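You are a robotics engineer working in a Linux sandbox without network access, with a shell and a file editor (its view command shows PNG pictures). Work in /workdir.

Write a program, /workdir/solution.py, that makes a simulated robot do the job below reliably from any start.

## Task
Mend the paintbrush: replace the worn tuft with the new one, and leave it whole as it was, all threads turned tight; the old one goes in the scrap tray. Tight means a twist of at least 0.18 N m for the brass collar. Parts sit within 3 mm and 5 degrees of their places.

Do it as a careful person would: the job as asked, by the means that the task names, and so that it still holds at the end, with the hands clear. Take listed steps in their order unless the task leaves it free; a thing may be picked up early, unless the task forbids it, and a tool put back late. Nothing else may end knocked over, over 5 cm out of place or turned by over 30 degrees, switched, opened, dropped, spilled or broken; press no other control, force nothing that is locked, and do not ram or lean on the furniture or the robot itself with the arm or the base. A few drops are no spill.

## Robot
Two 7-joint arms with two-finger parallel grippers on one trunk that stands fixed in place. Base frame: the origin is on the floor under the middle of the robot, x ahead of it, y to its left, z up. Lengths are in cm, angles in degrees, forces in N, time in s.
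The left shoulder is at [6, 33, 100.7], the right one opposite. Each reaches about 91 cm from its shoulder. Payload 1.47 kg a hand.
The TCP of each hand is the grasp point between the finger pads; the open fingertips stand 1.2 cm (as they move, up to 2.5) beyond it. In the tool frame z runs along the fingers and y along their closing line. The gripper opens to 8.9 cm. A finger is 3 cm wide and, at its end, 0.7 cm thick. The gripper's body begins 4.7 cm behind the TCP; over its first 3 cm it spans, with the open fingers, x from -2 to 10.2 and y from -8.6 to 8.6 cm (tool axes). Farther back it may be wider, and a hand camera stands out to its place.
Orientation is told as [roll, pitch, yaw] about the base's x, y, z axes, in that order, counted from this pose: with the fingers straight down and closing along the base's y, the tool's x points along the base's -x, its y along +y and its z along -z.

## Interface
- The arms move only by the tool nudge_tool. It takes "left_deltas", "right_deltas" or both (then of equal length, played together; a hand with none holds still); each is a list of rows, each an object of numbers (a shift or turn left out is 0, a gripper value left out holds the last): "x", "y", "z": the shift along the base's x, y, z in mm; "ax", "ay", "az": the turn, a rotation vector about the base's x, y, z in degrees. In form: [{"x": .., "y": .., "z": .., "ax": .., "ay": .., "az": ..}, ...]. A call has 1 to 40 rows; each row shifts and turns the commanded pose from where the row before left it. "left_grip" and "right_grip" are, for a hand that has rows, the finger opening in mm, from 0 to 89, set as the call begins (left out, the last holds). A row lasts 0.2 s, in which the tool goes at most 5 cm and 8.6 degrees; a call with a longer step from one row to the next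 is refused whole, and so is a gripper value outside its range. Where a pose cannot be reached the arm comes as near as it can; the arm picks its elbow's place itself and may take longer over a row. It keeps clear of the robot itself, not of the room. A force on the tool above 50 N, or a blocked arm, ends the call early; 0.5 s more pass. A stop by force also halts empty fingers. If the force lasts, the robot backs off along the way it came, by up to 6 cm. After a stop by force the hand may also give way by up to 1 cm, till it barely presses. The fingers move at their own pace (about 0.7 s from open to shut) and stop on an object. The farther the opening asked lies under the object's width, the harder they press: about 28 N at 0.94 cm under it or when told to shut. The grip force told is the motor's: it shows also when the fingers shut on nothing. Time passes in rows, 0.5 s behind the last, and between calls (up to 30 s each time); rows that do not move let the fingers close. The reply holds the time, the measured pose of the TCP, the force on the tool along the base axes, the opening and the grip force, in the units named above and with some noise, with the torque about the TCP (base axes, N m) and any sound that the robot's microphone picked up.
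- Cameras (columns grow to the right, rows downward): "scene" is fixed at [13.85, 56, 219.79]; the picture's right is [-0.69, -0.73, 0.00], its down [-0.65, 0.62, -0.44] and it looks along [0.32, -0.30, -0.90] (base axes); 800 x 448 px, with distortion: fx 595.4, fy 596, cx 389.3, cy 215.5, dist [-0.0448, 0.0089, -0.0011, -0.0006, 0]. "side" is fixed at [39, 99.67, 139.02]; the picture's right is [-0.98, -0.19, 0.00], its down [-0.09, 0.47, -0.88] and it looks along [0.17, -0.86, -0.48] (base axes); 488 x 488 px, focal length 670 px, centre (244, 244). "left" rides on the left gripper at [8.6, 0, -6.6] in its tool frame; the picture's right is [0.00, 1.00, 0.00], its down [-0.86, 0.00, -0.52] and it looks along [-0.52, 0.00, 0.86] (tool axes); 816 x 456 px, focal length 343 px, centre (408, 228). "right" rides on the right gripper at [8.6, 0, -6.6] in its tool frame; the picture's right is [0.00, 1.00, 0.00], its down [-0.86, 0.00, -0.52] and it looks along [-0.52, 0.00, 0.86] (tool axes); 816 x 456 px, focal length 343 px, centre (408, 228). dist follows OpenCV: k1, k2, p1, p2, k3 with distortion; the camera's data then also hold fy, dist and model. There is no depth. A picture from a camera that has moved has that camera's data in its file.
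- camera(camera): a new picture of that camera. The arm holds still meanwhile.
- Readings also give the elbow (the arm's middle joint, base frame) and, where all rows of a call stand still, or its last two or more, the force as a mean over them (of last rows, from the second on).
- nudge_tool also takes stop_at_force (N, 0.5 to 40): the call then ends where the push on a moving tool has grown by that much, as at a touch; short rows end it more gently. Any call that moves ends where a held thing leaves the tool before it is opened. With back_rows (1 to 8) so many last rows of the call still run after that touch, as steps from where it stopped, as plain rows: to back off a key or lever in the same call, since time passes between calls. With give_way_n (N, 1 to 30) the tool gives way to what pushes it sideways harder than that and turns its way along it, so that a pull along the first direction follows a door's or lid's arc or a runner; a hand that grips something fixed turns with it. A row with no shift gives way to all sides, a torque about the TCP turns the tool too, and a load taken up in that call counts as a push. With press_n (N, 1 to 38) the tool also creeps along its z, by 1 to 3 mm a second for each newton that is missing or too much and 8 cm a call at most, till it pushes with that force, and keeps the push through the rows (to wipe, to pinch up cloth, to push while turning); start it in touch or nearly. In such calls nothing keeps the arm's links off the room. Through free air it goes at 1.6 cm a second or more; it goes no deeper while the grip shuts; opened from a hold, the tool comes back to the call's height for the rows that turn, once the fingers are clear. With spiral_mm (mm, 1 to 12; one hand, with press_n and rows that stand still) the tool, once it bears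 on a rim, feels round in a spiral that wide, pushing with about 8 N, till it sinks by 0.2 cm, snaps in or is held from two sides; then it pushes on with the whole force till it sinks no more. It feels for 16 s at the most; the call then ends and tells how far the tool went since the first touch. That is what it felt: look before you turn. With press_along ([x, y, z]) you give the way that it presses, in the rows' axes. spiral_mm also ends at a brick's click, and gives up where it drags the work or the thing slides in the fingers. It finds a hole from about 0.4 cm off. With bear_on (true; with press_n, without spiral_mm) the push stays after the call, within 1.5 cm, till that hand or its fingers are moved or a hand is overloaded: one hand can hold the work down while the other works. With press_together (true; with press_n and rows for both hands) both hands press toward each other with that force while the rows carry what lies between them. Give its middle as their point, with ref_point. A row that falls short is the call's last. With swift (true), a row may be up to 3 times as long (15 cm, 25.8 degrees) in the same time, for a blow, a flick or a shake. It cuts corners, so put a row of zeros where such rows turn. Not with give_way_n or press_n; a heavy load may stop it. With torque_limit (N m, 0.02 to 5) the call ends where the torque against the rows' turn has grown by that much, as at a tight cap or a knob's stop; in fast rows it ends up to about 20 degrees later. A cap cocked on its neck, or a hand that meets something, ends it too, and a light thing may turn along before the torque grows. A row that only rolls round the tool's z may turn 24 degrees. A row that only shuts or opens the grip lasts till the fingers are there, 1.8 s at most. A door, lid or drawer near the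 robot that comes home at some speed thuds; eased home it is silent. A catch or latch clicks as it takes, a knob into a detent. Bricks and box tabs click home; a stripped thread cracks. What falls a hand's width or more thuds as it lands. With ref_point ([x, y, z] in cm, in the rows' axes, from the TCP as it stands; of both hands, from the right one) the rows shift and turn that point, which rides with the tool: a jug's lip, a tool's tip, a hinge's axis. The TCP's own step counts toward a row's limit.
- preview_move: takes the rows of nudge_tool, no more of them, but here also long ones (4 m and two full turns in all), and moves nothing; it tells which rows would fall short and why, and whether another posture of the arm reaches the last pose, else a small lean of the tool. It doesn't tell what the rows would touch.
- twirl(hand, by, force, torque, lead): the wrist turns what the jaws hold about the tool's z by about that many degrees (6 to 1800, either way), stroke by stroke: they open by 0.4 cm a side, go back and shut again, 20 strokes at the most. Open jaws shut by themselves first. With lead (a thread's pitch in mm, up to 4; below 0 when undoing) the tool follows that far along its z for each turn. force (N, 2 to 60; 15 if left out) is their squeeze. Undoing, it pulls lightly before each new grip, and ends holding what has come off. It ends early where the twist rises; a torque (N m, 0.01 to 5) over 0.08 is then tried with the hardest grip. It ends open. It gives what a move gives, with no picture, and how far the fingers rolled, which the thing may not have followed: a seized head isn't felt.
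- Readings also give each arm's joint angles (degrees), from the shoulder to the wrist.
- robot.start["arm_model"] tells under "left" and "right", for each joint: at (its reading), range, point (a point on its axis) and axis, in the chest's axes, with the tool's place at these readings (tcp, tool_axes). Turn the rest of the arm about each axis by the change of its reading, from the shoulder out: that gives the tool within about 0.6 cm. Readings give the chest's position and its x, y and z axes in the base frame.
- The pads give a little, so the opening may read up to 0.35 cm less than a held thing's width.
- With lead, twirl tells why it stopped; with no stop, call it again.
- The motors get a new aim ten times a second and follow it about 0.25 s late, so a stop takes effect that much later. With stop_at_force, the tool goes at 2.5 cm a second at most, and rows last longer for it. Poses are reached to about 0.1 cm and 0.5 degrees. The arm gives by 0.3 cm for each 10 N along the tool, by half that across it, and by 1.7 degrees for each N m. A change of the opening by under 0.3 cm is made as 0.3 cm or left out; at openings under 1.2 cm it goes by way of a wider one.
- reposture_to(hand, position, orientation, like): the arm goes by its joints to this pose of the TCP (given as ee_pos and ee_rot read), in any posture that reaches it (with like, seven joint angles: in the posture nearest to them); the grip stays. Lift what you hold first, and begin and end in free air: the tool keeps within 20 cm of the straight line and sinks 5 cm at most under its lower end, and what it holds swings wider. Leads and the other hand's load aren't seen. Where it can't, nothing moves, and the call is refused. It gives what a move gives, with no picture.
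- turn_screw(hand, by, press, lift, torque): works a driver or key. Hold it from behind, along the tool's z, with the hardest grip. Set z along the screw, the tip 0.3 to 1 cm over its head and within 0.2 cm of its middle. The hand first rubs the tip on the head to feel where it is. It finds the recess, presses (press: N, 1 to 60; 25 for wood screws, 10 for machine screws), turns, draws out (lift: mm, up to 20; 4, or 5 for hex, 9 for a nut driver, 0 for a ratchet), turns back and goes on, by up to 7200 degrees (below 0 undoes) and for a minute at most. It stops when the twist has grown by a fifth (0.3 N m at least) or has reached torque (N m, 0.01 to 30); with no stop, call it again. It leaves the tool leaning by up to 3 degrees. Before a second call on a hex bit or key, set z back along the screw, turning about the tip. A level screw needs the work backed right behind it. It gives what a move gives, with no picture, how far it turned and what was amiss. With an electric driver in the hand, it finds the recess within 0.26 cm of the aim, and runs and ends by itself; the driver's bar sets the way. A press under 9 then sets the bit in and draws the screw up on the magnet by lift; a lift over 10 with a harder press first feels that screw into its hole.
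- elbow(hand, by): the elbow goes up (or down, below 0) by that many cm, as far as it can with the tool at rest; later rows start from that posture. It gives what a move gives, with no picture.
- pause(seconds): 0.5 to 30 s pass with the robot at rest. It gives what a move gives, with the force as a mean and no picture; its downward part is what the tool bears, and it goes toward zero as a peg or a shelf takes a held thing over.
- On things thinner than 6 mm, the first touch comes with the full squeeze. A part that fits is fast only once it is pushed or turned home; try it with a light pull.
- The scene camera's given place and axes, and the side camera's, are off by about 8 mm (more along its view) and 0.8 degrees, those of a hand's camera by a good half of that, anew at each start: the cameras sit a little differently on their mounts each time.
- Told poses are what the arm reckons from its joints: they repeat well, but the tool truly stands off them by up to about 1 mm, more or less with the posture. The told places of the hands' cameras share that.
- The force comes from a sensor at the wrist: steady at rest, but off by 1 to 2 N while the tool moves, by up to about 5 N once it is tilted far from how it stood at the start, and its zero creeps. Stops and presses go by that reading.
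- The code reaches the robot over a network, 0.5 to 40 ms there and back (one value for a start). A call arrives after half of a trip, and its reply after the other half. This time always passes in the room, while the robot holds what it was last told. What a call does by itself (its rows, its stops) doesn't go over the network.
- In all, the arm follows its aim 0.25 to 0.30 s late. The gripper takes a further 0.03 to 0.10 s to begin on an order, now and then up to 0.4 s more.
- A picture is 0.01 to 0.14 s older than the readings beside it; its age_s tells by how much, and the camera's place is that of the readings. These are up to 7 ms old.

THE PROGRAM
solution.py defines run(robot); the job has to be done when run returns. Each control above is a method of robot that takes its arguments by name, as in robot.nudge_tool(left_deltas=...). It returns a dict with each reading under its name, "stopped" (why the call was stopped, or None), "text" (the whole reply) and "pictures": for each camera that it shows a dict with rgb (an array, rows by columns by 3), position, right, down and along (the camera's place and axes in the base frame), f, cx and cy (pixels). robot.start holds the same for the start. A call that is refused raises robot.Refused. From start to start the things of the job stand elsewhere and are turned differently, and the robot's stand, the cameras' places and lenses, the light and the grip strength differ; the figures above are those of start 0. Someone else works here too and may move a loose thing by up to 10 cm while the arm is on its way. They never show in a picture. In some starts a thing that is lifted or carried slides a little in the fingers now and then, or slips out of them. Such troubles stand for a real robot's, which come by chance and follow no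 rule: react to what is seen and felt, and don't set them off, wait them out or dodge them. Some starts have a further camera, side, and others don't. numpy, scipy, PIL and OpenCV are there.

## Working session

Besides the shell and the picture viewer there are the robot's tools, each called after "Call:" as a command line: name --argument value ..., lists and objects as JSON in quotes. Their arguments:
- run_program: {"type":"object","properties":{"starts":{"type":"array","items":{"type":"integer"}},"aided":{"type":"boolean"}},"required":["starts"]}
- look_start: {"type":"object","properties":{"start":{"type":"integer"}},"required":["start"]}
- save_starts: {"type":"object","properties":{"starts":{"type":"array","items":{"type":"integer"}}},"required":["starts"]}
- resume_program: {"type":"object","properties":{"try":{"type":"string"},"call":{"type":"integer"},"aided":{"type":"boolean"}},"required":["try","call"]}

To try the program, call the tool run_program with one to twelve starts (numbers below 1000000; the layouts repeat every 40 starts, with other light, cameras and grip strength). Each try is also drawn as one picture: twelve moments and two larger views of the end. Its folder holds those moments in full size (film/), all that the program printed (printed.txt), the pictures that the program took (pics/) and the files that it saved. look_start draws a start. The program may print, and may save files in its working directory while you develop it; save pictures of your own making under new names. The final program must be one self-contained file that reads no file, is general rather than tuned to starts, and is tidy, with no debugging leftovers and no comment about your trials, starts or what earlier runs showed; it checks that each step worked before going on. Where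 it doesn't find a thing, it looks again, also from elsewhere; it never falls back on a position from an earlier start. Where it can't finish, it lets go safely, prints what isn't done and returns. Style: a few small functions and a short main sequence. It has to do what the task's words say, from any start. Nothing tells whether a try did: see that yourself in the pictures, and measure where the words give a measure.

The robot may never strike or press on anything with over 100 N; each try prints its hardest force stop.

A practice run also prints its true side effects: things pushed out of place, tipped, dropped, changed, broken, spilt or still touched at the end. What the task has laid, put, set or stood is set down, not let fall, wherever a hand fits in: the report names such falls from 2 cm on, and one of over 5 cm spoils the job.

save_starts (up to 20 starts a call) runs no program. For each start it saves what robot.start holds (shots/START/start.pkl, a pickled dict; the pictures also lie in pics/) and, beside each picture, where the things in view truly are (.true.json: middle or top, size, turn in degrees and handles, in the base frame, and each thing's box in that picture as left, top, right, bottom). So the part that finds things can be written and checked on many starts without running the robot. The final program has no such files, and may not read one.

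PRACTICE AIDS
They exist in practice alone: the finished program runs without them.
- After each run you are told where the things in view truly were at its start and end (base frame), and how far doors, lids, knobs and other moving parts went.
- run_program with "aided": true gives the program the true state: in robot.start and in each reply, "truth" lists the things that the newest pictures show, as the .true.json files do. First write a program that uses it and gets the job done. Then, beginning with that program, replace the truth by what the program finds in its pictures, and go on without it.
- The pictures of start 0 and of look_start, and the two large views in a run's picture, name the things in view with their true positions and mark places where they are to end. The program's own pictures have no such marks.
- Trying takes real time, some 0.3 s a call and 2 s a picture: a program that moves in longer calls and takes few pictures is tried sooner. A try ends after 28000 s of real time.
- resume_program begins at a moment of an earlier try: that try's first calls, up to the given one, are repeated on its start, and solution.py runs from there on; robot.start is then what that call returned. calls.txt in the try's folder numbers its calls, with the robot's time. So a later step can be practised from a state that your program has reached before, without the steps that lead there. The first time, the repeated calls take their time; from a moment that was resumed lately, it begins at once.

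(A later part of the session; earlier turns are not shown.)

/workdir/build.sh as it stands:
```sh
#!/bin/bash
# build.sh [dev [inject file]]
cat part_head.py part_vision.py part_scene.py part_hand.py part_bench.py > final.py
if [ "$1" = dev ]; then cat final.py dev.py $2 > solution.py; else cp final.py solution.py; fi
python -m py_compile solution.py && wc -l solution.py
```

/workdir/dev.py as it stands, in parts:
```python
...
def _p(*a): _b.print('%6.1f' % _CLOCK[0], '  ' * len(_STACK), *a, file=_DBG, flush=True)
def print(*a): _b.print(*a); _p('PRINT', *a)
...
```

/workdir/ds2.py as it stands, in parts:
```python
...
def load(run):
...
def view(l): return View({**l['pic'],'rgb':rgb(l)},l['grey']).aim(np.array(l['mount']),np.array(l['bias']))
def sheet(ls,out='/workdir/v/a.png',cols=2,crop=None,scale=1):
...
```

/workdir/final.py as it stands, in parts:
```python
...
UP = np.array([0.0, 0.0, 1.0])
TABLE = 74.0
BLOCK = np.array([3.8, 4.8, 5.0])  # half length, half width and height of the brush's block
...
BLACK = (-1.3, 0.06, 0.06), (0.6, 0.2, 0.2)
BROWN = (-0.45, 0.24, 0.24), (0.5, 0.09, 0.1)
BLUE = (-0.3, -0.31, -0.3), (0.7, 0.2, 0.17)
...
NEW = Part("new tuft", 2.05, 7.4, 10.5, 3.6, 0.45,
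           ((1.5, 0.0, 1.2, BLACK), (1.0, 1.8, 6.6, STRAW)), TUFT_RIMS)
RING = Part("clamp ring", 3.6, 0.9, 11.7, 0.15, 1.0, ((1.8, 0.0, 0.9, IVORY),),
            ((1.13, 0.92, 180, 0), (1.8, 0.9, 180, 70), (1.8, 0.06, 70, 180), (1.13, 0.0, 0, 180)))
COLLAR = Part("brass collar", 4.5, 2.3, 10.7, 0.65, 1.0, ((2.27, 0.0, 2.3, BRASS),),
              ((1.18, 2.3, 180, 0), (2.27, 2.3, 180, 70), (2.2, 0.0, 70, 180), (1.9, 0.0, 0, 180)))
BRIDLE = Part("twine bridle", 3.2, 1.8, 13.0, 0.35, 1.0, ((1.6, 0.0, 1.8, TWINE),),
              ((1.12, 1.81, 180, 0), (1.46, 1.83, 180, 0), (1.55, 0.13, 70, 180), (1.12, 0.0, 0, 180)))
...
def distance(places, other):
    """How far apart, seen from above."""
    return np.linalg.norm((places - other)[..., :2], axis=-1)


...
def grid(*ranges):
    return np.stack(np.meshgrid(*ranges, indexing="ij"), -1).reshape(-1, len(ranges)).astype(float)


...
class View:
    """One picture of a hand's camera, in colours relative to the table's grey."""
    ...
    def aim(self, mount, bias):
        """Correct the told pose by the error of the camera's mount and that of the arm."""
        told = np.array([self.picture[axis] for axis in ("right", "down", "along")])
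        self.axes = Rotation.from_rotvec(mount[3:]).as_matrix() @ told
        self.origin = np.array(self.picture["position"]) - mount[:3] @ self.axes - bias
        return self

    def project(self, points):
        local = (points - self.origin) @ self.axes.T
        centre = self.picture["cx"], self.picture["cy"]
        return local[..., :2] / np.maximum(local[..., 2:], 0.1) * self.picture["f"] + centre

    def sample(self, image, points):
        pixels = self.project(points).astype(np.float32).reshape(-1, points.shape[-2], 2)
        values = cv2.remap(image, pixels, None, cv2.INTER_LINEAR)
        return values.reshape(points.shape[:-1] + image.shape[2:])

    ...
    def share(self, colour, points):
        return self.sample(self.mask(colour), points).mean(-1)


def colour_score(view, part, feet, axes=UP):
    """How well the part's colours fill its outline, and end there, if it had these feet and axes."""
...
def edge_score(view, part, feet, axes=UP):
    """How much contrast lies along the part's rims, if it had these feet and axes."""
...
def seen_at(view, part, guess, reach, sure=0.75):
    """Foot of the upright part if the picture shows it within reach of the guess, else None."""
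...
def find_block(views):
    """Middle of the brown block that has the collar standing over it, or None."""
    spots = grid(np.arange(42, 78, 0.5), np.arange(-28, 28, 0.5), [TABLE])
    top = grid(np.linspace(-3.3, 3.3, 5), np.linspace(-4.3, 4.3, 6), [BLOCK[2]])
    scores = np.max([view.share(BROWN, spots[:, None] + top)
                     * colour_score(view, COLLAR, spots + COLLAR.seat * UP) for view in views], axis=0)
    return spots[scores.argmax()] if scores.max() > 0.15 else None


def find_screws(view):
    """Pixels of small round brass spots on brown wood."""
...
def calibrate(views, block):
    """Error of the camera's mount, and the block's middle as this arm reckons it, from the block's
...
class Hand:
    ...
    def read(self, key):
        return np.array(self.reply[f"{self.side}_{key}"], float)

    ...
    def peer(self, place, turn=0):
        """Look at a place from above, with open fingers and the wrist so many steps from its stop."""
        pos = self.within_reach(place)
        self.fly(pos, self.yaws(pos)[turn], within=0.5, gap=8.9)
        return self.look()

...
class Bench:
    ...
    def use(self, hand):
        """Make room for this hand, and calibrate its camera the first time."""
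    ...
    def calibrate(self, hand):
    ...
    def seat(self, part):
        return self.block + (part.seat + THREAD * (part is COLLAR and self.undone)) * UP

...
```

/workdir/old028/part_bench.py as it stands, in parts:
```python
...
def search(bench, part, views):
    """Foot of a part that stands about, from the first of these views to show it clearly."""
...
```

Call:
run_program --starts '[410,413,416,417,418,419]' --aided true

```text
start 410: the program ran to its end; ended at 740 s after 502 calls; force stops 0; side effects: none; picture: runs/038_start410/film.png
truly, at the start (base frame, cm): new tuft middle [47.3, 0.5, 77.7], turned 0.0 degrees; twine bridle middle [60.0, -9.0, 87.9], turned -90.0 degrees; brass collar middle [60.0, -9.0, 85.8], turned -90.0 degrees; worn tuft middle [60.0, -9.0, 88.2], turned -90.0 degrees; scrap tray top [58.3, 7.2, 74.4], turned -105.0 degrees; scrap tray middle [58.3, 7.2, 75.3], turned -105.0 degrees; paintbrush handle middle [60.0, -9.0, 79.9], turned -90.0 degrees; madder red t-shirt middle [48.2, 40.4, 76.6], its own corners (two of the hem, then the upper outer ends) [[50.0, 39.6, 74.1], [46.6, 45.5, 74.1], [44.4, 49.1, 74.5], [54.8, 33.1, 74.1]], the middle of its top edge [48.2, 51.9, 74.1], 24% lying open
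truly, at the end (base frame, cm): new tuft middle [60.0, -9.0, 88.2], turned -34.0 degrees; twine bridle middle [60.0, -9.0, 87.9], turned -112.0 degrees; brass collar middle [60.0, -9.0, 85.8], turned -106.0 degrees; worn tuft middle [58.2, 7.6, 78.1], turned -43.0 degrees; scrap tray top [58.3, 7.2, 74.4], turned -105.0 degrees; madder red t-shirt middle [48.2, 40.4, 76.6], its own corners (two of the hem, then the upper outer ends) [[50.0, 39.6, 74.1], [46.6, 45.5, 74.1], [44.4, 49.1, 74.5], [54.8, 33.1, 74.1]], the middle of its top edge [48.2, 51.9, 74.1], 24% lying open; brush stock middle [51.1, -53.0, 75.1], turned -90.0 degrees; locking peg middle [64.1, -46.9, 76.5], turned -90.0 degrees; locking peg middle [64.1, -55.1, 76.5], turned -90.0 degrees; short cane middle [68.7, -51.0, 77.8], turned -90.0 degrees; short cane middle [68.7, -46.9, 77.8], turned -90.0 degrees; short cane middle [68.7, -55.1, 77.8], turned -90.0 degrees; short cane middle [68.7, -42.8, 77.8], turned -90.0 degrees; short cane middle [68.7, -59.2, 77.8], turned -90.0 degrees; rake brush leaflet middle [84.4, -70.0, 87.3], turned -90.0 degrees
Trying again: the brass collar slipped out.
Trying again: the brass collar doesn't come off.
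Trying again: the clamp ring slipped out.
Trying again: the worn tuft slipped out.
Trying again: the new tuft slipped out.
Trying again: the clamp ring slipped out.
Trying again: the brass collar slipped out.
Trying again: the twine bridle slipped out.
The brush is mended.

start 413: the program ran to its end; ended at 475 s after 323 calls; force stops 0; side effects: none; picture: runs/038_start413/film.png
truly, at the start (base frame, cm): new tuft middle [53.4, -25.8, 77.7], turned -175.0 degrees; twine bridle middle [60.0, -4.0, 87.9], turned -90.0 degrees; brass collar middle [60.0, -4.0, 85.8], turned -90.0 degrees; worn tuft middle [60.0, -4.0, 88.2], turned -90.0 degrees; scrap tray top [60.7, 14.7, 74.4], turned -73.0 degrees; scrap tray middle [60.7, 14.7, 75.3], turned -73.0 degrees; paintbrush handle middle [60.0, -4.0, 79.9], turned -90.0 degrees; madder red t-shirt middle [48.2, 45.4, 76.6], its own corners (two of the hem, then the upper outer ends) [[50.0, 44.6, 74.1], [46.6, 50.5, 74.1], [44.4, 54.1, 74.5], [54.8, 38.1, 74.1]], the middle of its top edge [48.2, 56.9, 74.1], 24% lying open
truly, at the end (base frame, cm): new tuft middle [60.0, -4.0, 88.2], turned -167.0 degrees; twine bridle middle [60.0, -4.0, 87.9], turned -90.0 degrees; brass collar middle [60.0, -4.0, 85.8], turned -94.0 degrees; worn tuft middle [60.6, 15.2, 78.1], turned -73.0 degrees; scrap tray top [60.7, 14.7, 74.4], turned -73.0 degrees; madder red t-shirt middle [48.2, 45.4, 76.6], its own corners (two of the hem, then the upper outer ends) [[50.0, 44.6, 74.1], [46.6, 50.5, 74.1], [44.4, 54.1, 74.5], [54.8, 38.1, 74.1]], the middle of its top edge [48.2, 56.9, 74.1], 24% lying open; brush stock middle [51.1, -48.0, 75.1], turned -90.0 degrees; locking peg middle [64.1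, -50.1, 76.5], turned -90.0 degrees; locking peg middle [64.1, -41.9, 76.5], turned -90.0 degrees; short cane middle [68.7, -50.1, 77.8], turned -90.0 degrees; short cane middle [68.7, -46.0, 77.8], turned -90.0 degrees; short cane middle [68.7, -54.2, 77.8], turned -90.0 degrees; short cane middle [68.7, -41.9, 77.8], turned -90.0 degrees; short cane middle [68.7, -37.8, 77.8], turned -90.0 degrees; rake brush leaflet middle [84.4, -65.0, 87.3], turned -90.0 degrees; brush yoke middle [52.0, -83.0, 74.5], turned -87.0 degrees
Trying again: the new tuft slipped out.
Trying again: the clamp ring slipped out.
Trying again: the brass collar slipped out.
The brush is mended.

start 416: the program ran to its end; ended at 518 s after 335 calls; force stops 0; side effects: none; picture: runs/038_start416/film.png
truly, at the start (base frame, cm): new tuft middle [69.6, -7.0, 77.7], turned 154.0 degrees; twine bridle middle [60.0, -9.0, 87.9], turned -90.0 degrees; brass collar middle [60.0, -9.0, 85.8], turned -90.0 degrees; worn tuft middle [60.0, -9.0, 88.2], turned -90.0 degrees; scrap tray top [57.8, 11.0, 74.4], turned -94.0 degrees; paintbrush handle middle [60.0, -9.0, 79.9], turned -90.0 degrees; scrap tray middle [57.8, 11.0, 75.3], turned -94.0 degrees; madder red t-shirt middle [48.2, 40.4, 76.6], its own corners (two of the hem, then the upper outer ends) [[50.0, 39.7, 74.1], [46.6, 45.5, 74.1], [44.4, 49.1, 74.5], [54.8, 33.1, 74.1]], the middle of its top edge [48.2, 51.9, 74.1], 24% lying open
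truly, at the end (base frame, cm): new tuft middle [60.0, -9.0, 88.2], turned -124.0 degrees; twine bridle middle [60.0, -9.0, 87.9], turned -111.0 degrees; brass collar middle [60.0, -9.0, 85.8], turned -97.0 degrees; worn tuft middle [57.7, 11.4, 78.1], turned -74.0 degrees; scrap tray top [57.8, 11.0, 74.4], turned -94.0 degrees; madder red t-shirt middle [48.2, 40.4, 76.6], its own corners (two of the hem, then the upper outer ends) [[50.0, 39.7, 74.1], [46.6, 45.5, 74.1], [44.4, 49.1, 74.5], [54.8, 33.1, 74.1]], the middle of its top edge [48.2, 51.9, 74.1], 24% lying open; brush stock middle [51.1, -53.0, 75.1], turned -90.0 degrees; locking peg middle [64.1, -46.9, 76.5], turned -90.0 degrees; locking peg middle [64.1, -55.1, 76.5], turned -90.0 degrees; short cane middle [68.7, -51.0, 77.8], turned -90.0 degrees; short cane middle [68.7, -46.9, 77.8], turned -90.0 degrees; short cane middle [68.7, -55.1, 77.8], turned -90.0 degrees; short cane middle [68.7, -42.8, 77.8], turned -90.0 degrees; short cane middle [68.7, -59.2, 77.8], turned -90.0 degrees; rake brush leaflet middle [84.4, -70.0, 87.3], turned -90.0 degrees
Trying again: the clamp ring slipped out.
Trying again: the twine bridle is not where it was.
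Trying again: the twine bridle slipped out.
The brush is mended.

start 417: the program ran to its end; ended at 464 s after 318 calls; force stops 0; side effects: none; picture: runs/038_start417/film.png
truly, at the start (base frame, cm): new tuft middle [57.7, -16.1, 77.7], turned 17.0 degrees; twine bridle middle [60.0, 6.0, 87.9], turned -90.0 degrees; brass collar middle [60.0, 6.0, 85.8], turned -90.0 degrees; worn tuft middle [60.0, 6.0, 88.2], turned -90.0 degrees; scrap tray top [56.4, 20.0, 74.4], turned -83.0 degrees; scrap tray middle [56.4, 20.0, 75.3], turned -83.0 degrees; paintbrush handle middle [60.0, 6.0, 79.9], turned -90.0 degrees; madder red t-shirt middle [48.2, 55.4, 76.6], its own corners (two of the hem, then the upper outer ends) [[50.0, 54.7, 74.1], [46.6, 60.5, 74.1], [44.4, 64.1, 74.5], [54.8, 48.1, 74.1]], the middle of its top edge [48.1, 66.9, 74.1], 24% lying open
truly, at the end (base frame, cm): new tuft middle [60.0, 6.0, 88.2], turned 42.0 degrees; twine bridle middle [60.0, 6.0, 87.9], turned -90.0 degrees; brass collar middle [60.0, 6.0, 85.8], turned 119.0 degrees; worn tuft middle [56.2, 20.6, 78.1], turned -77.0 degrees; scrap tray top [56.4, 20.0, 74.4], turned -83.0 degrees; madder red t-shirt middle [48.2, 55.4, 76.6], its own corners (two of the hem, then the upper outer ends) [[50.0, 54.7, 74.1], [46.6, 60.5, 74.1], [44.4, 64.1, 74.5], [54.8, 48.1, 74.1]], the middle of its top edge [48.1, 66.9, 74.1], 24% lying open; brush stock middle [51.1, -38.0, 75.1], turned -90.0 degrees; locking peg middle [64.1, -40.1, 76.5], turned -90.0 degrees; short cane middle [68.7, -44.2, 77.8], turned -90.0 degrees; short cane middle [68.7, -40.1, 77.8], turned -90.0 degrees; locking peg middle [64.1, -31.9, 76.5], turned -90.0 degrees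; short cane middle [68.7, -36.0, 77.8], turned -90.0 degrees; short cane middle [68.7, -31.9, 77.8], turned -90.0 degrees; brush yoke middle [52.0, -73.0, 74.5], turned -87.0 degrees; short cane middle [68.7, -27.8, 77.8], turned -90.0 degrees; rake brush leaflet middle [84.4, -55.0, 87.3], turned -90.0 degrees
Trying again: the new tuft slipped out.
Trying again: the clamp ring slipped out.
Trying again: the brass collar slipped out.
The brush is mended.

start 418: the program ran to its end; ended at 483 s after 313 calls; force stops 0; side effects: none; picture: runs/038_start418/film.png
truly, at the start (base frame, cm): new tuft middle [57.1, -17.6, 77.7], turned -7.0 degrees; twine bridle middle [60.0, 1.0, 87.9], turned -90.0 degrees; brass collar middle [60.0, 1.0, 85.8], turned -90.0 degrees; worn tuft middle [60.0, 1.0, 88.2], turned -90.0 degrees; scrap tray top [52.4, 14.6, 74.4], turned -86.0 degrees; scrap tray middle [52.4, 14.6, 75.3], turned -86.0 degrees; paintbrush handle middle [60.0, 1.0, 79.9], turned -90.0 degrees; brush stock middle [51.1, -43.0, 75.1], turned -90.0 degrees; locking peg middle [64.1, -36.9, 76.5], turned -90.0 degrees; short cane middle [68.7, -32.8, 77.8], turned -90.0 degrees; short cane middle [68.7, -36.9, 77.8], turned -90.0 degrees; locking peg middle [64.1, -45.1, 76.5], turned -90.0 degrees
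truly, at the end (base frame, cm): new tuft middle [60.0, 1.0, 88.2], turned 6.0 degrees; twine bridle middle [60.0, 1.0, 87.9], turned -74.0 degrees; brass collar middle [60.0, 1.0, 85.8], turned 99.0 degrees; worn tuft middle [51.9, 15.3, 78.1], turned -70.0 degrees; scrap tray top [52.4, 14.6, 74.4], turned -86.0 degrees; madder red t-shirt middle [48.2, 50.4, 76.6], its own corners (two of the hem, then the upper outer ends) [[50.0, 49.7, 74.1], [46.6, 55.5, 74.1], [44.4, 59.1, 74.5], [54.8, 43.1, 74.1]], the middle of its top edge [48.1, 61.9, 74.1], 24% lying open; brush stock middle [51.1, -43.0, 75.1], turned -90.0 degrees; locking peg middle [64.1, -45.1, 76.5], turned -90.0 degrees; short cane middle [68.7, -49.2, 77.8], turned -90.0 degrees; short cane middle [68.7, -45.1, 77.8], turned -90.0 degrees; locking peg middle [64.1, -36.9, 76.5], turned -90.0 degrees; short cane middle [68.7, -41.0, 77.8], turned -90.0 degrees; short cane middle [68.7, -36.9, 77.8], turned -90.0 degrees; short cane middle [68.7, -32.8, 77.8], turned -90.0 degrees; brush yoke middle [52.0, -78.0, 74.5], turned -87.0 degrees; rake brush leaflet middle [84.4, -60.0, 87.3], turned -90.0 degrees
Trying again: the clamp ring slipped out.
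Trying again: the clamp ring slipped out.
The brush is mended.

start 419: the program ran to its end; ended at 481 s after 334 calls; force stops 0; side effects: none; picture: runs/038_start419/film.png
truly, at the start (base frame, cm): new tuft middle [47.8, -12.3, 77.7], turned -159.0 degrees; twine bridle middle [60.0, -9.0, 87.9], turned -90.0 degrees; brass collar middle [60.0, -9.0, 85.8], turned -90.0 degrees; worn tuft middle [60.0, -9.0, 88.2], turned -90.0 degrees; scrap tray top [64.7, 5.1, 74.4], turned -94.0 degrees; paintbrush handle middle [60.0, -9.0, 79.9], turned -90.0 degrees; short cane middle [68.7, -42.8, 77.8], turned -90.0 degrees; locking peg middle [64.1, -46.9, 76.5], turned -90.0 degrees
truly, at the end (base frame, cm): new tuft middle [60.0, -9.0, 88.2], turned -169.0 degrees; twine bridle middle [60.0, -9.0, 87.9], turned -140.0 degrees; brass collar middle [60.0, -9.0, 85.8], turned -96.0 degrees; worn tuft middle [64.8, 5.7, 78.1], turned -74.0 degrees; scrap tray top [64.7, 5.1, 74.4], turned -94.0 degrees; madder red t-shirt middle [48.2, 40.4, 76.6], its own corners (two of the hem, then the upper outer ends) [[50.0, 39.7, 74.1], [46.6, 45.5, 74.1], [44.4, 49.1, 74.5], [54.8, 33.1, 74.1]], the middle of its top edge [48.2, 51.9, 74.1], 24% lying open; brush stock middle [51.1, -53.0, 75.1], turned -90.0 degrees; locking peg middle [64.1, -46.9, 76.5], turned -90.0 degrees; locking peg middle [64.1, -55.1, 76.5], turned -90.0 degrees; short cane middle [68.7, -51.0, 77.8], turned -90.0 degrees; short cane middle [68.7, -46.9, 77.8], turned -90.0 degrees; short cane middle [68.7, -55.1, 77.8], turned -90.0 degrees; short cane middle [68.7, -42.8, 77.8], turned -90.0 degrees; short cane middle [68.7, -59.2, 77.8], turned -90.0 degrees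; rake brush leaflet middle [84.4, -70.0, 87.3], turned -90.0 degrees
Trying again: the clamp ring slipped out.
Trying again: the new tuft slipped out.
Trying again: the clamp ring slipped out.
Trying again: the brass collar slipped out.
The brush is mended.
```

```bash
cd /workdir && python brief.py 038 | grep "^start" | cut -c1-230; grep "find_block\|ivory\|comes_off\|INJECT\|SEATED" runs/038_start410/debug.txt | sed 's/  */ /g' | cut -c1-150 | head -24; python - <<'E'
from ds2 import *
L=load('038_start410')
A=L[:5]; B=[l for l in L if 'comes_off' in l['tag']]
for l in B: print(l['t'], {k:(v['centre'],v['tilt']) for k,v in l['truth'].items() if k in('brass collar','clamp ring','paintbrush handle','worn tuft')})
for l in A:
    v=view(l).aim(np.zeros(6),np.zeros(3)); blk=np.array([60,-9,74.])
    spots=blk+grid(np.arange(-2,2.1,.5),np.arange(-2,2.1,.5),[0]); top = grid(np.linspace(-3.3, 3.3, 5), np.linspace(-4.3, 4.3, 6), [BLOCK[2]])
    a=v.share(BROWN,spots[:,None]+top); b=colour_score(v,COLLAR,spots+COLLAR.seat*UP); i=(a*b).argmax(); print(l['side'],a[i].round(2),b[i].round(2),a.max().round(2),b.max().round(2), v.project(blk+5*UP).round())
sheet(A+B,cols=3,scale=.6)
E
```

```text
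start410 737.5  PRINT The brus | low  | tw ['0.39'] | rrrrrrrrr | {'grey': 0.99, 'ivory': 0.97, 'blue': 0.75} (0.23, 0.75, 'worn tuft') (0.64, 0.66, 'brass collar')
start413 472.0  PRINT The brus | low  | tw ['0.38'] | rrlrrrr | {'grey': 0.95, 'ivory': 0.91, 'blue': 0.75} (0.26, 0.81, 'brass collar') (0.65, 0.61, 'twine bridle')
start416 515.1  PRINT The brus | low .42 | tw ['0.38'] | rrr-12r12rrrr | {'grey': 1.0, 'ivory': 0.99, 'blue': 0.69, 'fit': 1.54} (0.39, 0.76, 'new tuft') (0.74, 0.58, 'twine bridle')
start417 460.9  PRINT The brus | low  | tw ['0.36'] | llll-12lll | {'grey': 0.98, 'ivory': 0.87, 'blue': 0.81} (0.4, 0.64, 'brass collar') (0.76, 0.56, 'twine bridle')
start418 479.9  PRINT The brus | low .79 | tw ['0.37'] | lllll-12lll | {'grey': 0.98, 'ivory': 0.94, 'blue': 0.74} (0.43, 0.73, 'new tuft') (0.74, 0.57, 'twine bridle')
start419 478.2  PRINT The brus | low -.30 | tw ['0.35'] | rrrr-12rrrr | {'grey': 0.93, 'ivory': 0.99, 'blue': 0.69} (0.38, 0.66, 'brass collar') (0.77, 0.6, 'twine bridle')
 2.9 < find_block ( ) = None 
 8.0 < find_block () = None 
 15.5 < find_block () = None 
 22.9 < find_block () = [60.0, -9.5, 74.0] 
 166.0 share ivory 0.97
 166.0 < comes_off right = True 
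 166.0 INJECT drop ('brass collar', True) 1 4 [-0.2 -0.1]
 270.3 < comes_off right = False 
 368.4 share ivory 0.98
 368.4 < comes_off right = True 
 400.6 INJECT drop ('clamp ring', True) 3 5 [-0.3 0.7]
 447.9 INJECT drop ('new tuft', True) 2 4 [-0.2 -0.1]
 504.4 INJECT drop ('new tuft', False) 4 13 [ 0.5 -0.4]
 539.7 INJECT drop ('clamp ring', False) 4 18 [-0.5 0.1]
 574.5 INJECT drop ('brass collar', False) 13 18 [-0.7 0.3]
 729.2 INJECT drop ('twine bridle', False) 4 15 [0.1 0.6]
166.0 {'clamp ring': ([60.1, -9.0, 86.1], 0), 'brass collar': ([60.2, -9.0, 88.9], 0), 'worn tuft': ([60.0, -9.0, 88.2], 0), 'paintbrush handle': ([60.0, -9.0, 79.9], 0)}
368.4 {'clamp ring': ([60.0, -8.9, 86.1], 0), 'brass collar': ([60.2, -8.9, 88.9], 0), 'worn tuft': ([60.0, -9.0, 88.2], 0), 'paintbrush handle': ([60.0, -9.0, 79.9], 0)}
left 0.39 0.0 0.44 0.0 [ 20. 110.]
right 0.44 0.33 0.51 0.33 [586. 174.]
left 0.38 0.11 0.45 0.18 [271. 332.]
right 0.24 0.31 0.26 0.32 [359. 320.]
left 0.33 0.7 0.52 0.7 [217. 232.]
```

View /workdir/v/a.png

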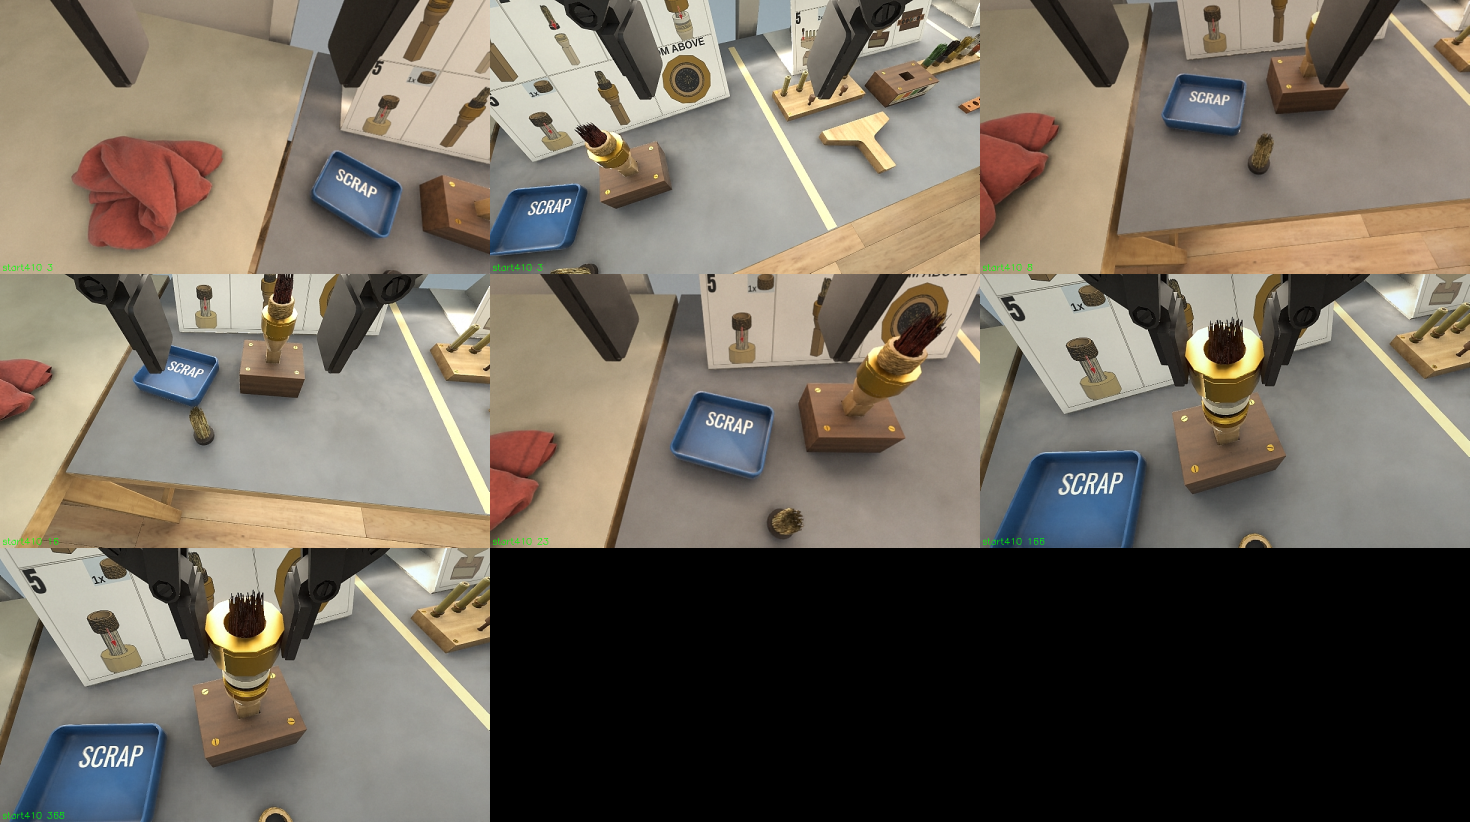

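```bash
cd /workdir && cat > t13.py <<'E'
from ds2 import *
from multiprocessing import Pool
import pickle
cv2.setNumThreads(1)
def work(run):
    """first two looks and the calibration looks of any run that unfolded as now"""
    fs=[f for f in sorted(glob.glob(f'runs/{run}/pics/*.json')) if not os.path.basename(f).startswith('000') and 'true' not in f][:6]
    try: L=json.load(open(f'runs/{run}/log.json'))
    except Exception: return []
    blk=[l['truth']['paintbrush handle']['centre'] for l in L if 'paintbrush handle' in l['truth']]
    if not blk: return []
    blk=np.array([*blk[0][:2],TABLE]); out=[]; grey={}
    for f in fs:
        side=f.split('_')[-1][:-5]; v=View({**json.load(open(f)),'rgb':cv2.imread(f[:-4]+'png')[...,::-1]},grey.get(side)); grey[side]=v.grey
        pts=blk+grid(np.linspace(-3,3,7),np.linspace(-4,4,9),[5]); px=v.project(pts)
        if not((px>0)&(px<(816,456))).all(): continue
        F=v.sample(v.features,pts); ok=(F[:,0]>-1.3)&(F[:,2]<.45)&(F[:,1]>.08)&(F[:,1]<.5)
        if ok.mean()>.5: out.append((run,f,np.median(F[ok],0),F[ok].std(0),v.share(BROWN,pts)))
    return out
if __name__=='__main__':
    runs=[os.path.basename(os.path.dirname(f)) for f in sorted(glob.glob('runs/0[23]*/log.json')) if f[5:8]>='018' and f[5:8]!='036']
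    with Pool(2) as p: R=sum(p.map(work,runs,1),[])
    a=np.array([r[2] for r in R]); print(len(runs),len(a)); print(np.percentile(a,[0,1,5,50,95,99,100],axis=0).round(2)); print(np.median([r[3] for r in R],0))
    print(np.percentile([r[4] for r in R],[0,1,5,50]).round(2))
    for r in sorted(R,key=lambda r:r[4])[:12]: print(r[1][5:],r[2].round(2),round(float(r[4]),2))
E
python t13.py
```

```text
70 390
[[-0.61  0.17  0.14]
 [-0.55  0.19  0.16]
 [-0.51  0.2   0.17]
 [-0.36  0.23  0.21]
 [-0.2   0.25  0.26]
 [-0.16  0.26  0.27]
 [-0.1   0.28  0.3 ]]
[0.12240686 0.02033979 0.06617531]
[0.19 0.26 0.34 0.61]
038_start410/pics/012_right.json [-0.1   0.17  0.15] 0.19
037_start410/pics/012_right.json [-0.11  0.17  0.15] 0.19
020_start113/pics/016_right.json [-0.24  0.18  0.14] 0.23
037_start412/pics/003_left.json [-0.26  0.19  0.16] 0.25
038_start413/pics/008_right.json [-0.16  0.19  0.16] 0.26
037_start413/pics/008_right.json [-0.16  0.19  0.16] 0.27
037_start410/pics/008_left.json [-0.26  0.19  0.17] 0.27
033_start317/pics/015_right.json [-0.16  0.19  0.15] 0.28
038_start410/pics/008_left.json [-0.27  0.19  0.17] 0.28
038_start413/pics/003_left.json [-0.23  0.19  0.17] 0.29
037_start413/pics/003_left.json [-0.23  0.19  0.17] 0.29
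034_start343/pics/015_right.json [-0.26  0.2   0.16] 0.3
```

```bash
cd /workdir && cat > t14.py <<'E'
from ds2 import *
from multiprocessing import Pool
cv2.setNumThreads(1)
VAR={'old':BROWN,'b1':((-0.35,0.22,0.21),(0.55,0.1,0.12)),'b2':((-0.35,0.22,0.21),(0.6,0.12,0.15))}
def work(run):
    global BROWN
    try: L=load(run)
    except Exception: return None
    blk=[l['truth']['paintbrush handle']['centre'] for l in L if 'paintbrush handle' in l['truth']]
    if not blk: return None
    blk=np.array([*blk[0][:2],TABLE]); S=[l for l in L if l['tag']=='survey']
    V=[view(l).aim(np.zeros(6),np.zeros(3)) for l in S]
    spots = grid(np.arange(42, 78, 0.5), np.arange(-28, 28, 0.5), [TABLE])
    top = grid(np.linspace(-3.3, 3.3, 5), np.linspace(-4.3, 4.3, 6), [BLOCK[2]])
    C=[colour_score(v, COLLAR, spots + COLLAR.seat * UP) for v in V]; near=distance(spots,blk)<2.5; far=distance(spots,blk)>3.5
    out={}
    for k,BROWN in VAR.items():
        sc=np.array([v.share(BROWN, spots[:, None] + top)*c for v,c in zip(V,C)]); first=sc[:2].max(0)
        r=calibrate(V[-4:],blk+[.7,-.7,0])
        out[k]=(first[near].max(),first[far].max(),sc[:,far].max(),distance(spots[first.argmax()],blk),sum(len(find_screws(v)) for v in V[-4:]),9 if r is None else distance(r[1],blk))
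    return run,out
if __name__=='__main__':
    runs=[os.path.basename(os.path.dirname(f)) for f in sorted(glob.glob('runs/0[23]*/log.json')) if f[5:8]>='020' and f[5:8]!='036']
    with Pool(2) as p: R=[r for r in p.map(work,runs,1) if r]
    print(len(R))
    for k in VAR:
        a=np.array([r[1][k] for r in R]); print(k); print(np.percentile(a,[0,3,50,97,100],axis=0).round(2))
    for r in sorted(R,key=lambda r:r[1]['b1'][0])[:5]: print(r[0],{k:np.round(v,2).tolist() for k,v in r[1].items()})
E
time python t14.py
```

```text
69
old
[[1.50e-01 6.00e-02 9.00e-02 0.00e+00 9.00e+00 1.00e-02]
 [2.70e-01 7.00e-02 1.00e-01 0.00e+00 1.00e+01 2.00e-02]
 [4.50e-01 1.30e-01 1.30e-01 7.10e-01 1.30e+01 9.00e-02]
 [5.30e-01 1.70e-01 1.70e-01 1.79e+00 1.30e+01 2.00e-01]
 [5.70e-01 2.10e-01 2.10e-01 2.12e+00 1.30e+01 2.20e-01]]
b1
[[2.50e-01 8.00e-02 1.00e-01 0.00e+00 9.00e+00 1.00e-02]
 [2.90e-01 9.00e-02 1.00e-01 0.00e+00 1.00e+01 2.00e-02]
 [4.50e-01 1.20e-01 1.30e-01 7.10e-01 1.30e+01 9.00e-02]
 [5.30e-01 1.60e-01 1.60e-01 1.57e+00 1.30e+01 2.00e-01]
 [5.90e-01 2.00e-01 2.00e-01 2.12e+00 1.30e+01 2.20e-01]]
b2
[[2.60e-01 9.00e-02 1.10e-01 0.00e+00 9.00e+00 1.00e-02]
 [3.70e-01 1.00e-01 1.10e-01 0.00e+00 1.00e+01 2.00e-02]
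 [4.80e-01 1.40e-01 1.40e-01 7.10e-01 1.30e+01 9.00e-02]
 [5.50e-01 1.80e-01 1.80e-01 1.57e+00 1.30e+01 2.00e-01]
 [6.00e-01 2.10e-01 2.10e-01 2.12e+00 1.30e+01 2.20e-01]]
038_start410 {'old': [0.15, 0.07, 0.1, 0.5, 10.0, 0.17], 'b1': [0.25, 0.09, 0.1, 0.5, 10.0, 0.17], 'b2': [0.26, 0.1, 0.12, 0.5, 10.0, 0.17]}
037_start410 {'old': [0.15, 0.07, 0.09, 0.5, 12.0, 0.12], 'b1': [0.25, 0.09, 0.11, 0.5, 12.0, 0.12], 'b2': [0.27, 0.1, 0.13, 0.5, 12.0, 0.12]}
033_start316 {'old': [0.35, 0.11, 0.11, 0.71, 13.0, 0.11], 'b1': [0.29, 0.09, 0.1, 0.71, 13.0, 0.11], 'b2': [0.37, 0.13, 0.13, 0.71, 13.0, 0.11]}
029_start1009 {'old': [0.38, 0.11, 0.11, 0.71, 13.0, 0.13], 'b1': [0.35, 0.1, 0.1, 0.71, 13.0, 0.13], 'b2': [0.38, 0.11, 0.11, 0.71, 13.0, 0.13]}
020_start121 {'old': [0.41, 0.13, 0.13, 1.12, 13.0, 0.08], 'b1': [0.37, 0.12, 0.12, 1.12, 13.0, 0.08], 'b2': [0.41, 0.13, 0.13, 1.12, 13.0, 0.08]}
real	1m6.400s
user	2m3.965s
sys	0m4.939s
```

```bash
cd /workdir && python - <<'E'
def sub(f,a,b):
    s=open(f).read(); assert s.count(a)==1,(f,a); open(f,'w').write(s.replace(a,b))
sub('part_head.py',"BROWN = (-0.45, 0.24, 0.24), (0.5, 0.09, 0.1)","BROWN = (-0.35, 0.22, 0.21), (0.6, 0.12, 0.15)")
sub('part_scene.py',"if scores.max() > 0.15 else None","if scores.max() > 0.25 else None")
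E
./build.sh; awk 'length>110' final.py; python - <<'E'
import re,glob,collections,numpy as np
D=collections.defaultdict(list)
for f in glob.glob('/workdir/runs/038*/debug.txt'):
    for l in open(f):
        m=re.search(r'seen_at  (.*?) \[.*?\] 0.60 = (None|\[.*?\]).* col ([\d.]+) edge ([\d.]+)',l)
        if m and m[2]=='None': print(f[14:27],l.strip()[:160])
E
cat > inj7.py <<'E'

# look from all four sides at each check
_seated = seated
def seated(bench, part):
    out = []
    for turn in 24, 16, 8, 0:
        v = bench.use(bench.main).peer(bench.block, turn)
        for q in (part, {NEW: RING, RING: COLLAR, COLLAR: BRIDLE}.get(part)):
            if q is None: continue
            f = seen_at.__wrapped__(v, q, bench.seat(q), 0.6, sure=0)
            out.append('%s%d %s' % ('' if q is part else 'not', turn, 'None' if f is None else '%.2f/%.2f' % (colour_score(v, q, f[None])[0] + edge_score(v, q, f[None])[0], distance(f, bench.block))))
    _p('FOUR', part.name, '; '.join(sorted(out, key=lambda s: s[0] == 'n')))
    return _seated(bench, part)
# other wrist turns
def persist(bench, step, part, *arguments, _f=persist):
    def shifted(bench, *a):
        bench.turn = (bench.turn + (8, 16)[int(bench.block[1] * 7) % 2]) % 24
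        return step(bench, *a)
    return _f(bench, shifted, part, *arguments)
E
./build.sh dev inj7.py
```

```text
1002 solution.py
038_start410/ 77.4    < seen_at  brass collar [60.0, -8.83, 84.7] 0.60 = None true [60.0, -9.0] 84.7 tilt 0 col 0.24 edge 0.74
038_start410/ 171.5    < seen_at  brass collar [60.05, -8.87, 85.17] 0.60 = None true [60.0, -9.0] 85.1 tilt 0 col 0.21 edge 0.75
038_start410/ 177.4    < seen_at  brass collar [60.05, -8.87, 85.17] 0.60 = None true [60.0, -9.0] 85.1 tilt 0 col 0.22 edge 0.73
038_start410/ 275.3    < seen_at  brass collar [60.05, -8.87, 85.17] 0.60 = None true [60.0, -9.0] 85.1 tilt 0 col 0.18 edge 0.71
038_start410/ 281.2    < seen_at  brass collar [60.05, -8.87, 85.17] 0.60 = None true [60.0, -9.0] 85.1 tilt 0 col 0.23 edge 0.72
038_start410/ 584.0    < seen_at  brass collar [60.05, -8.87, 85.17] 0.60 = None true [60.0, -9.0] 85.1 tilt 0 col 0.20 edge 0.73
038_start410/ 589.9      < seen_at  brass collar [60.05, -8.87, 85.17] 0.60 = None true [60.0, -9.0] 85.1 tilt 0 col 0.16 edge 0.70
038_start410/ 595.7    < seen_at  brass collar [60.05, -8.87, 85.17] 0.60 = None true [60.0, -9.0] 85.1 tilt 0 col 0.17 edge 0.71
1107 solution.py
```

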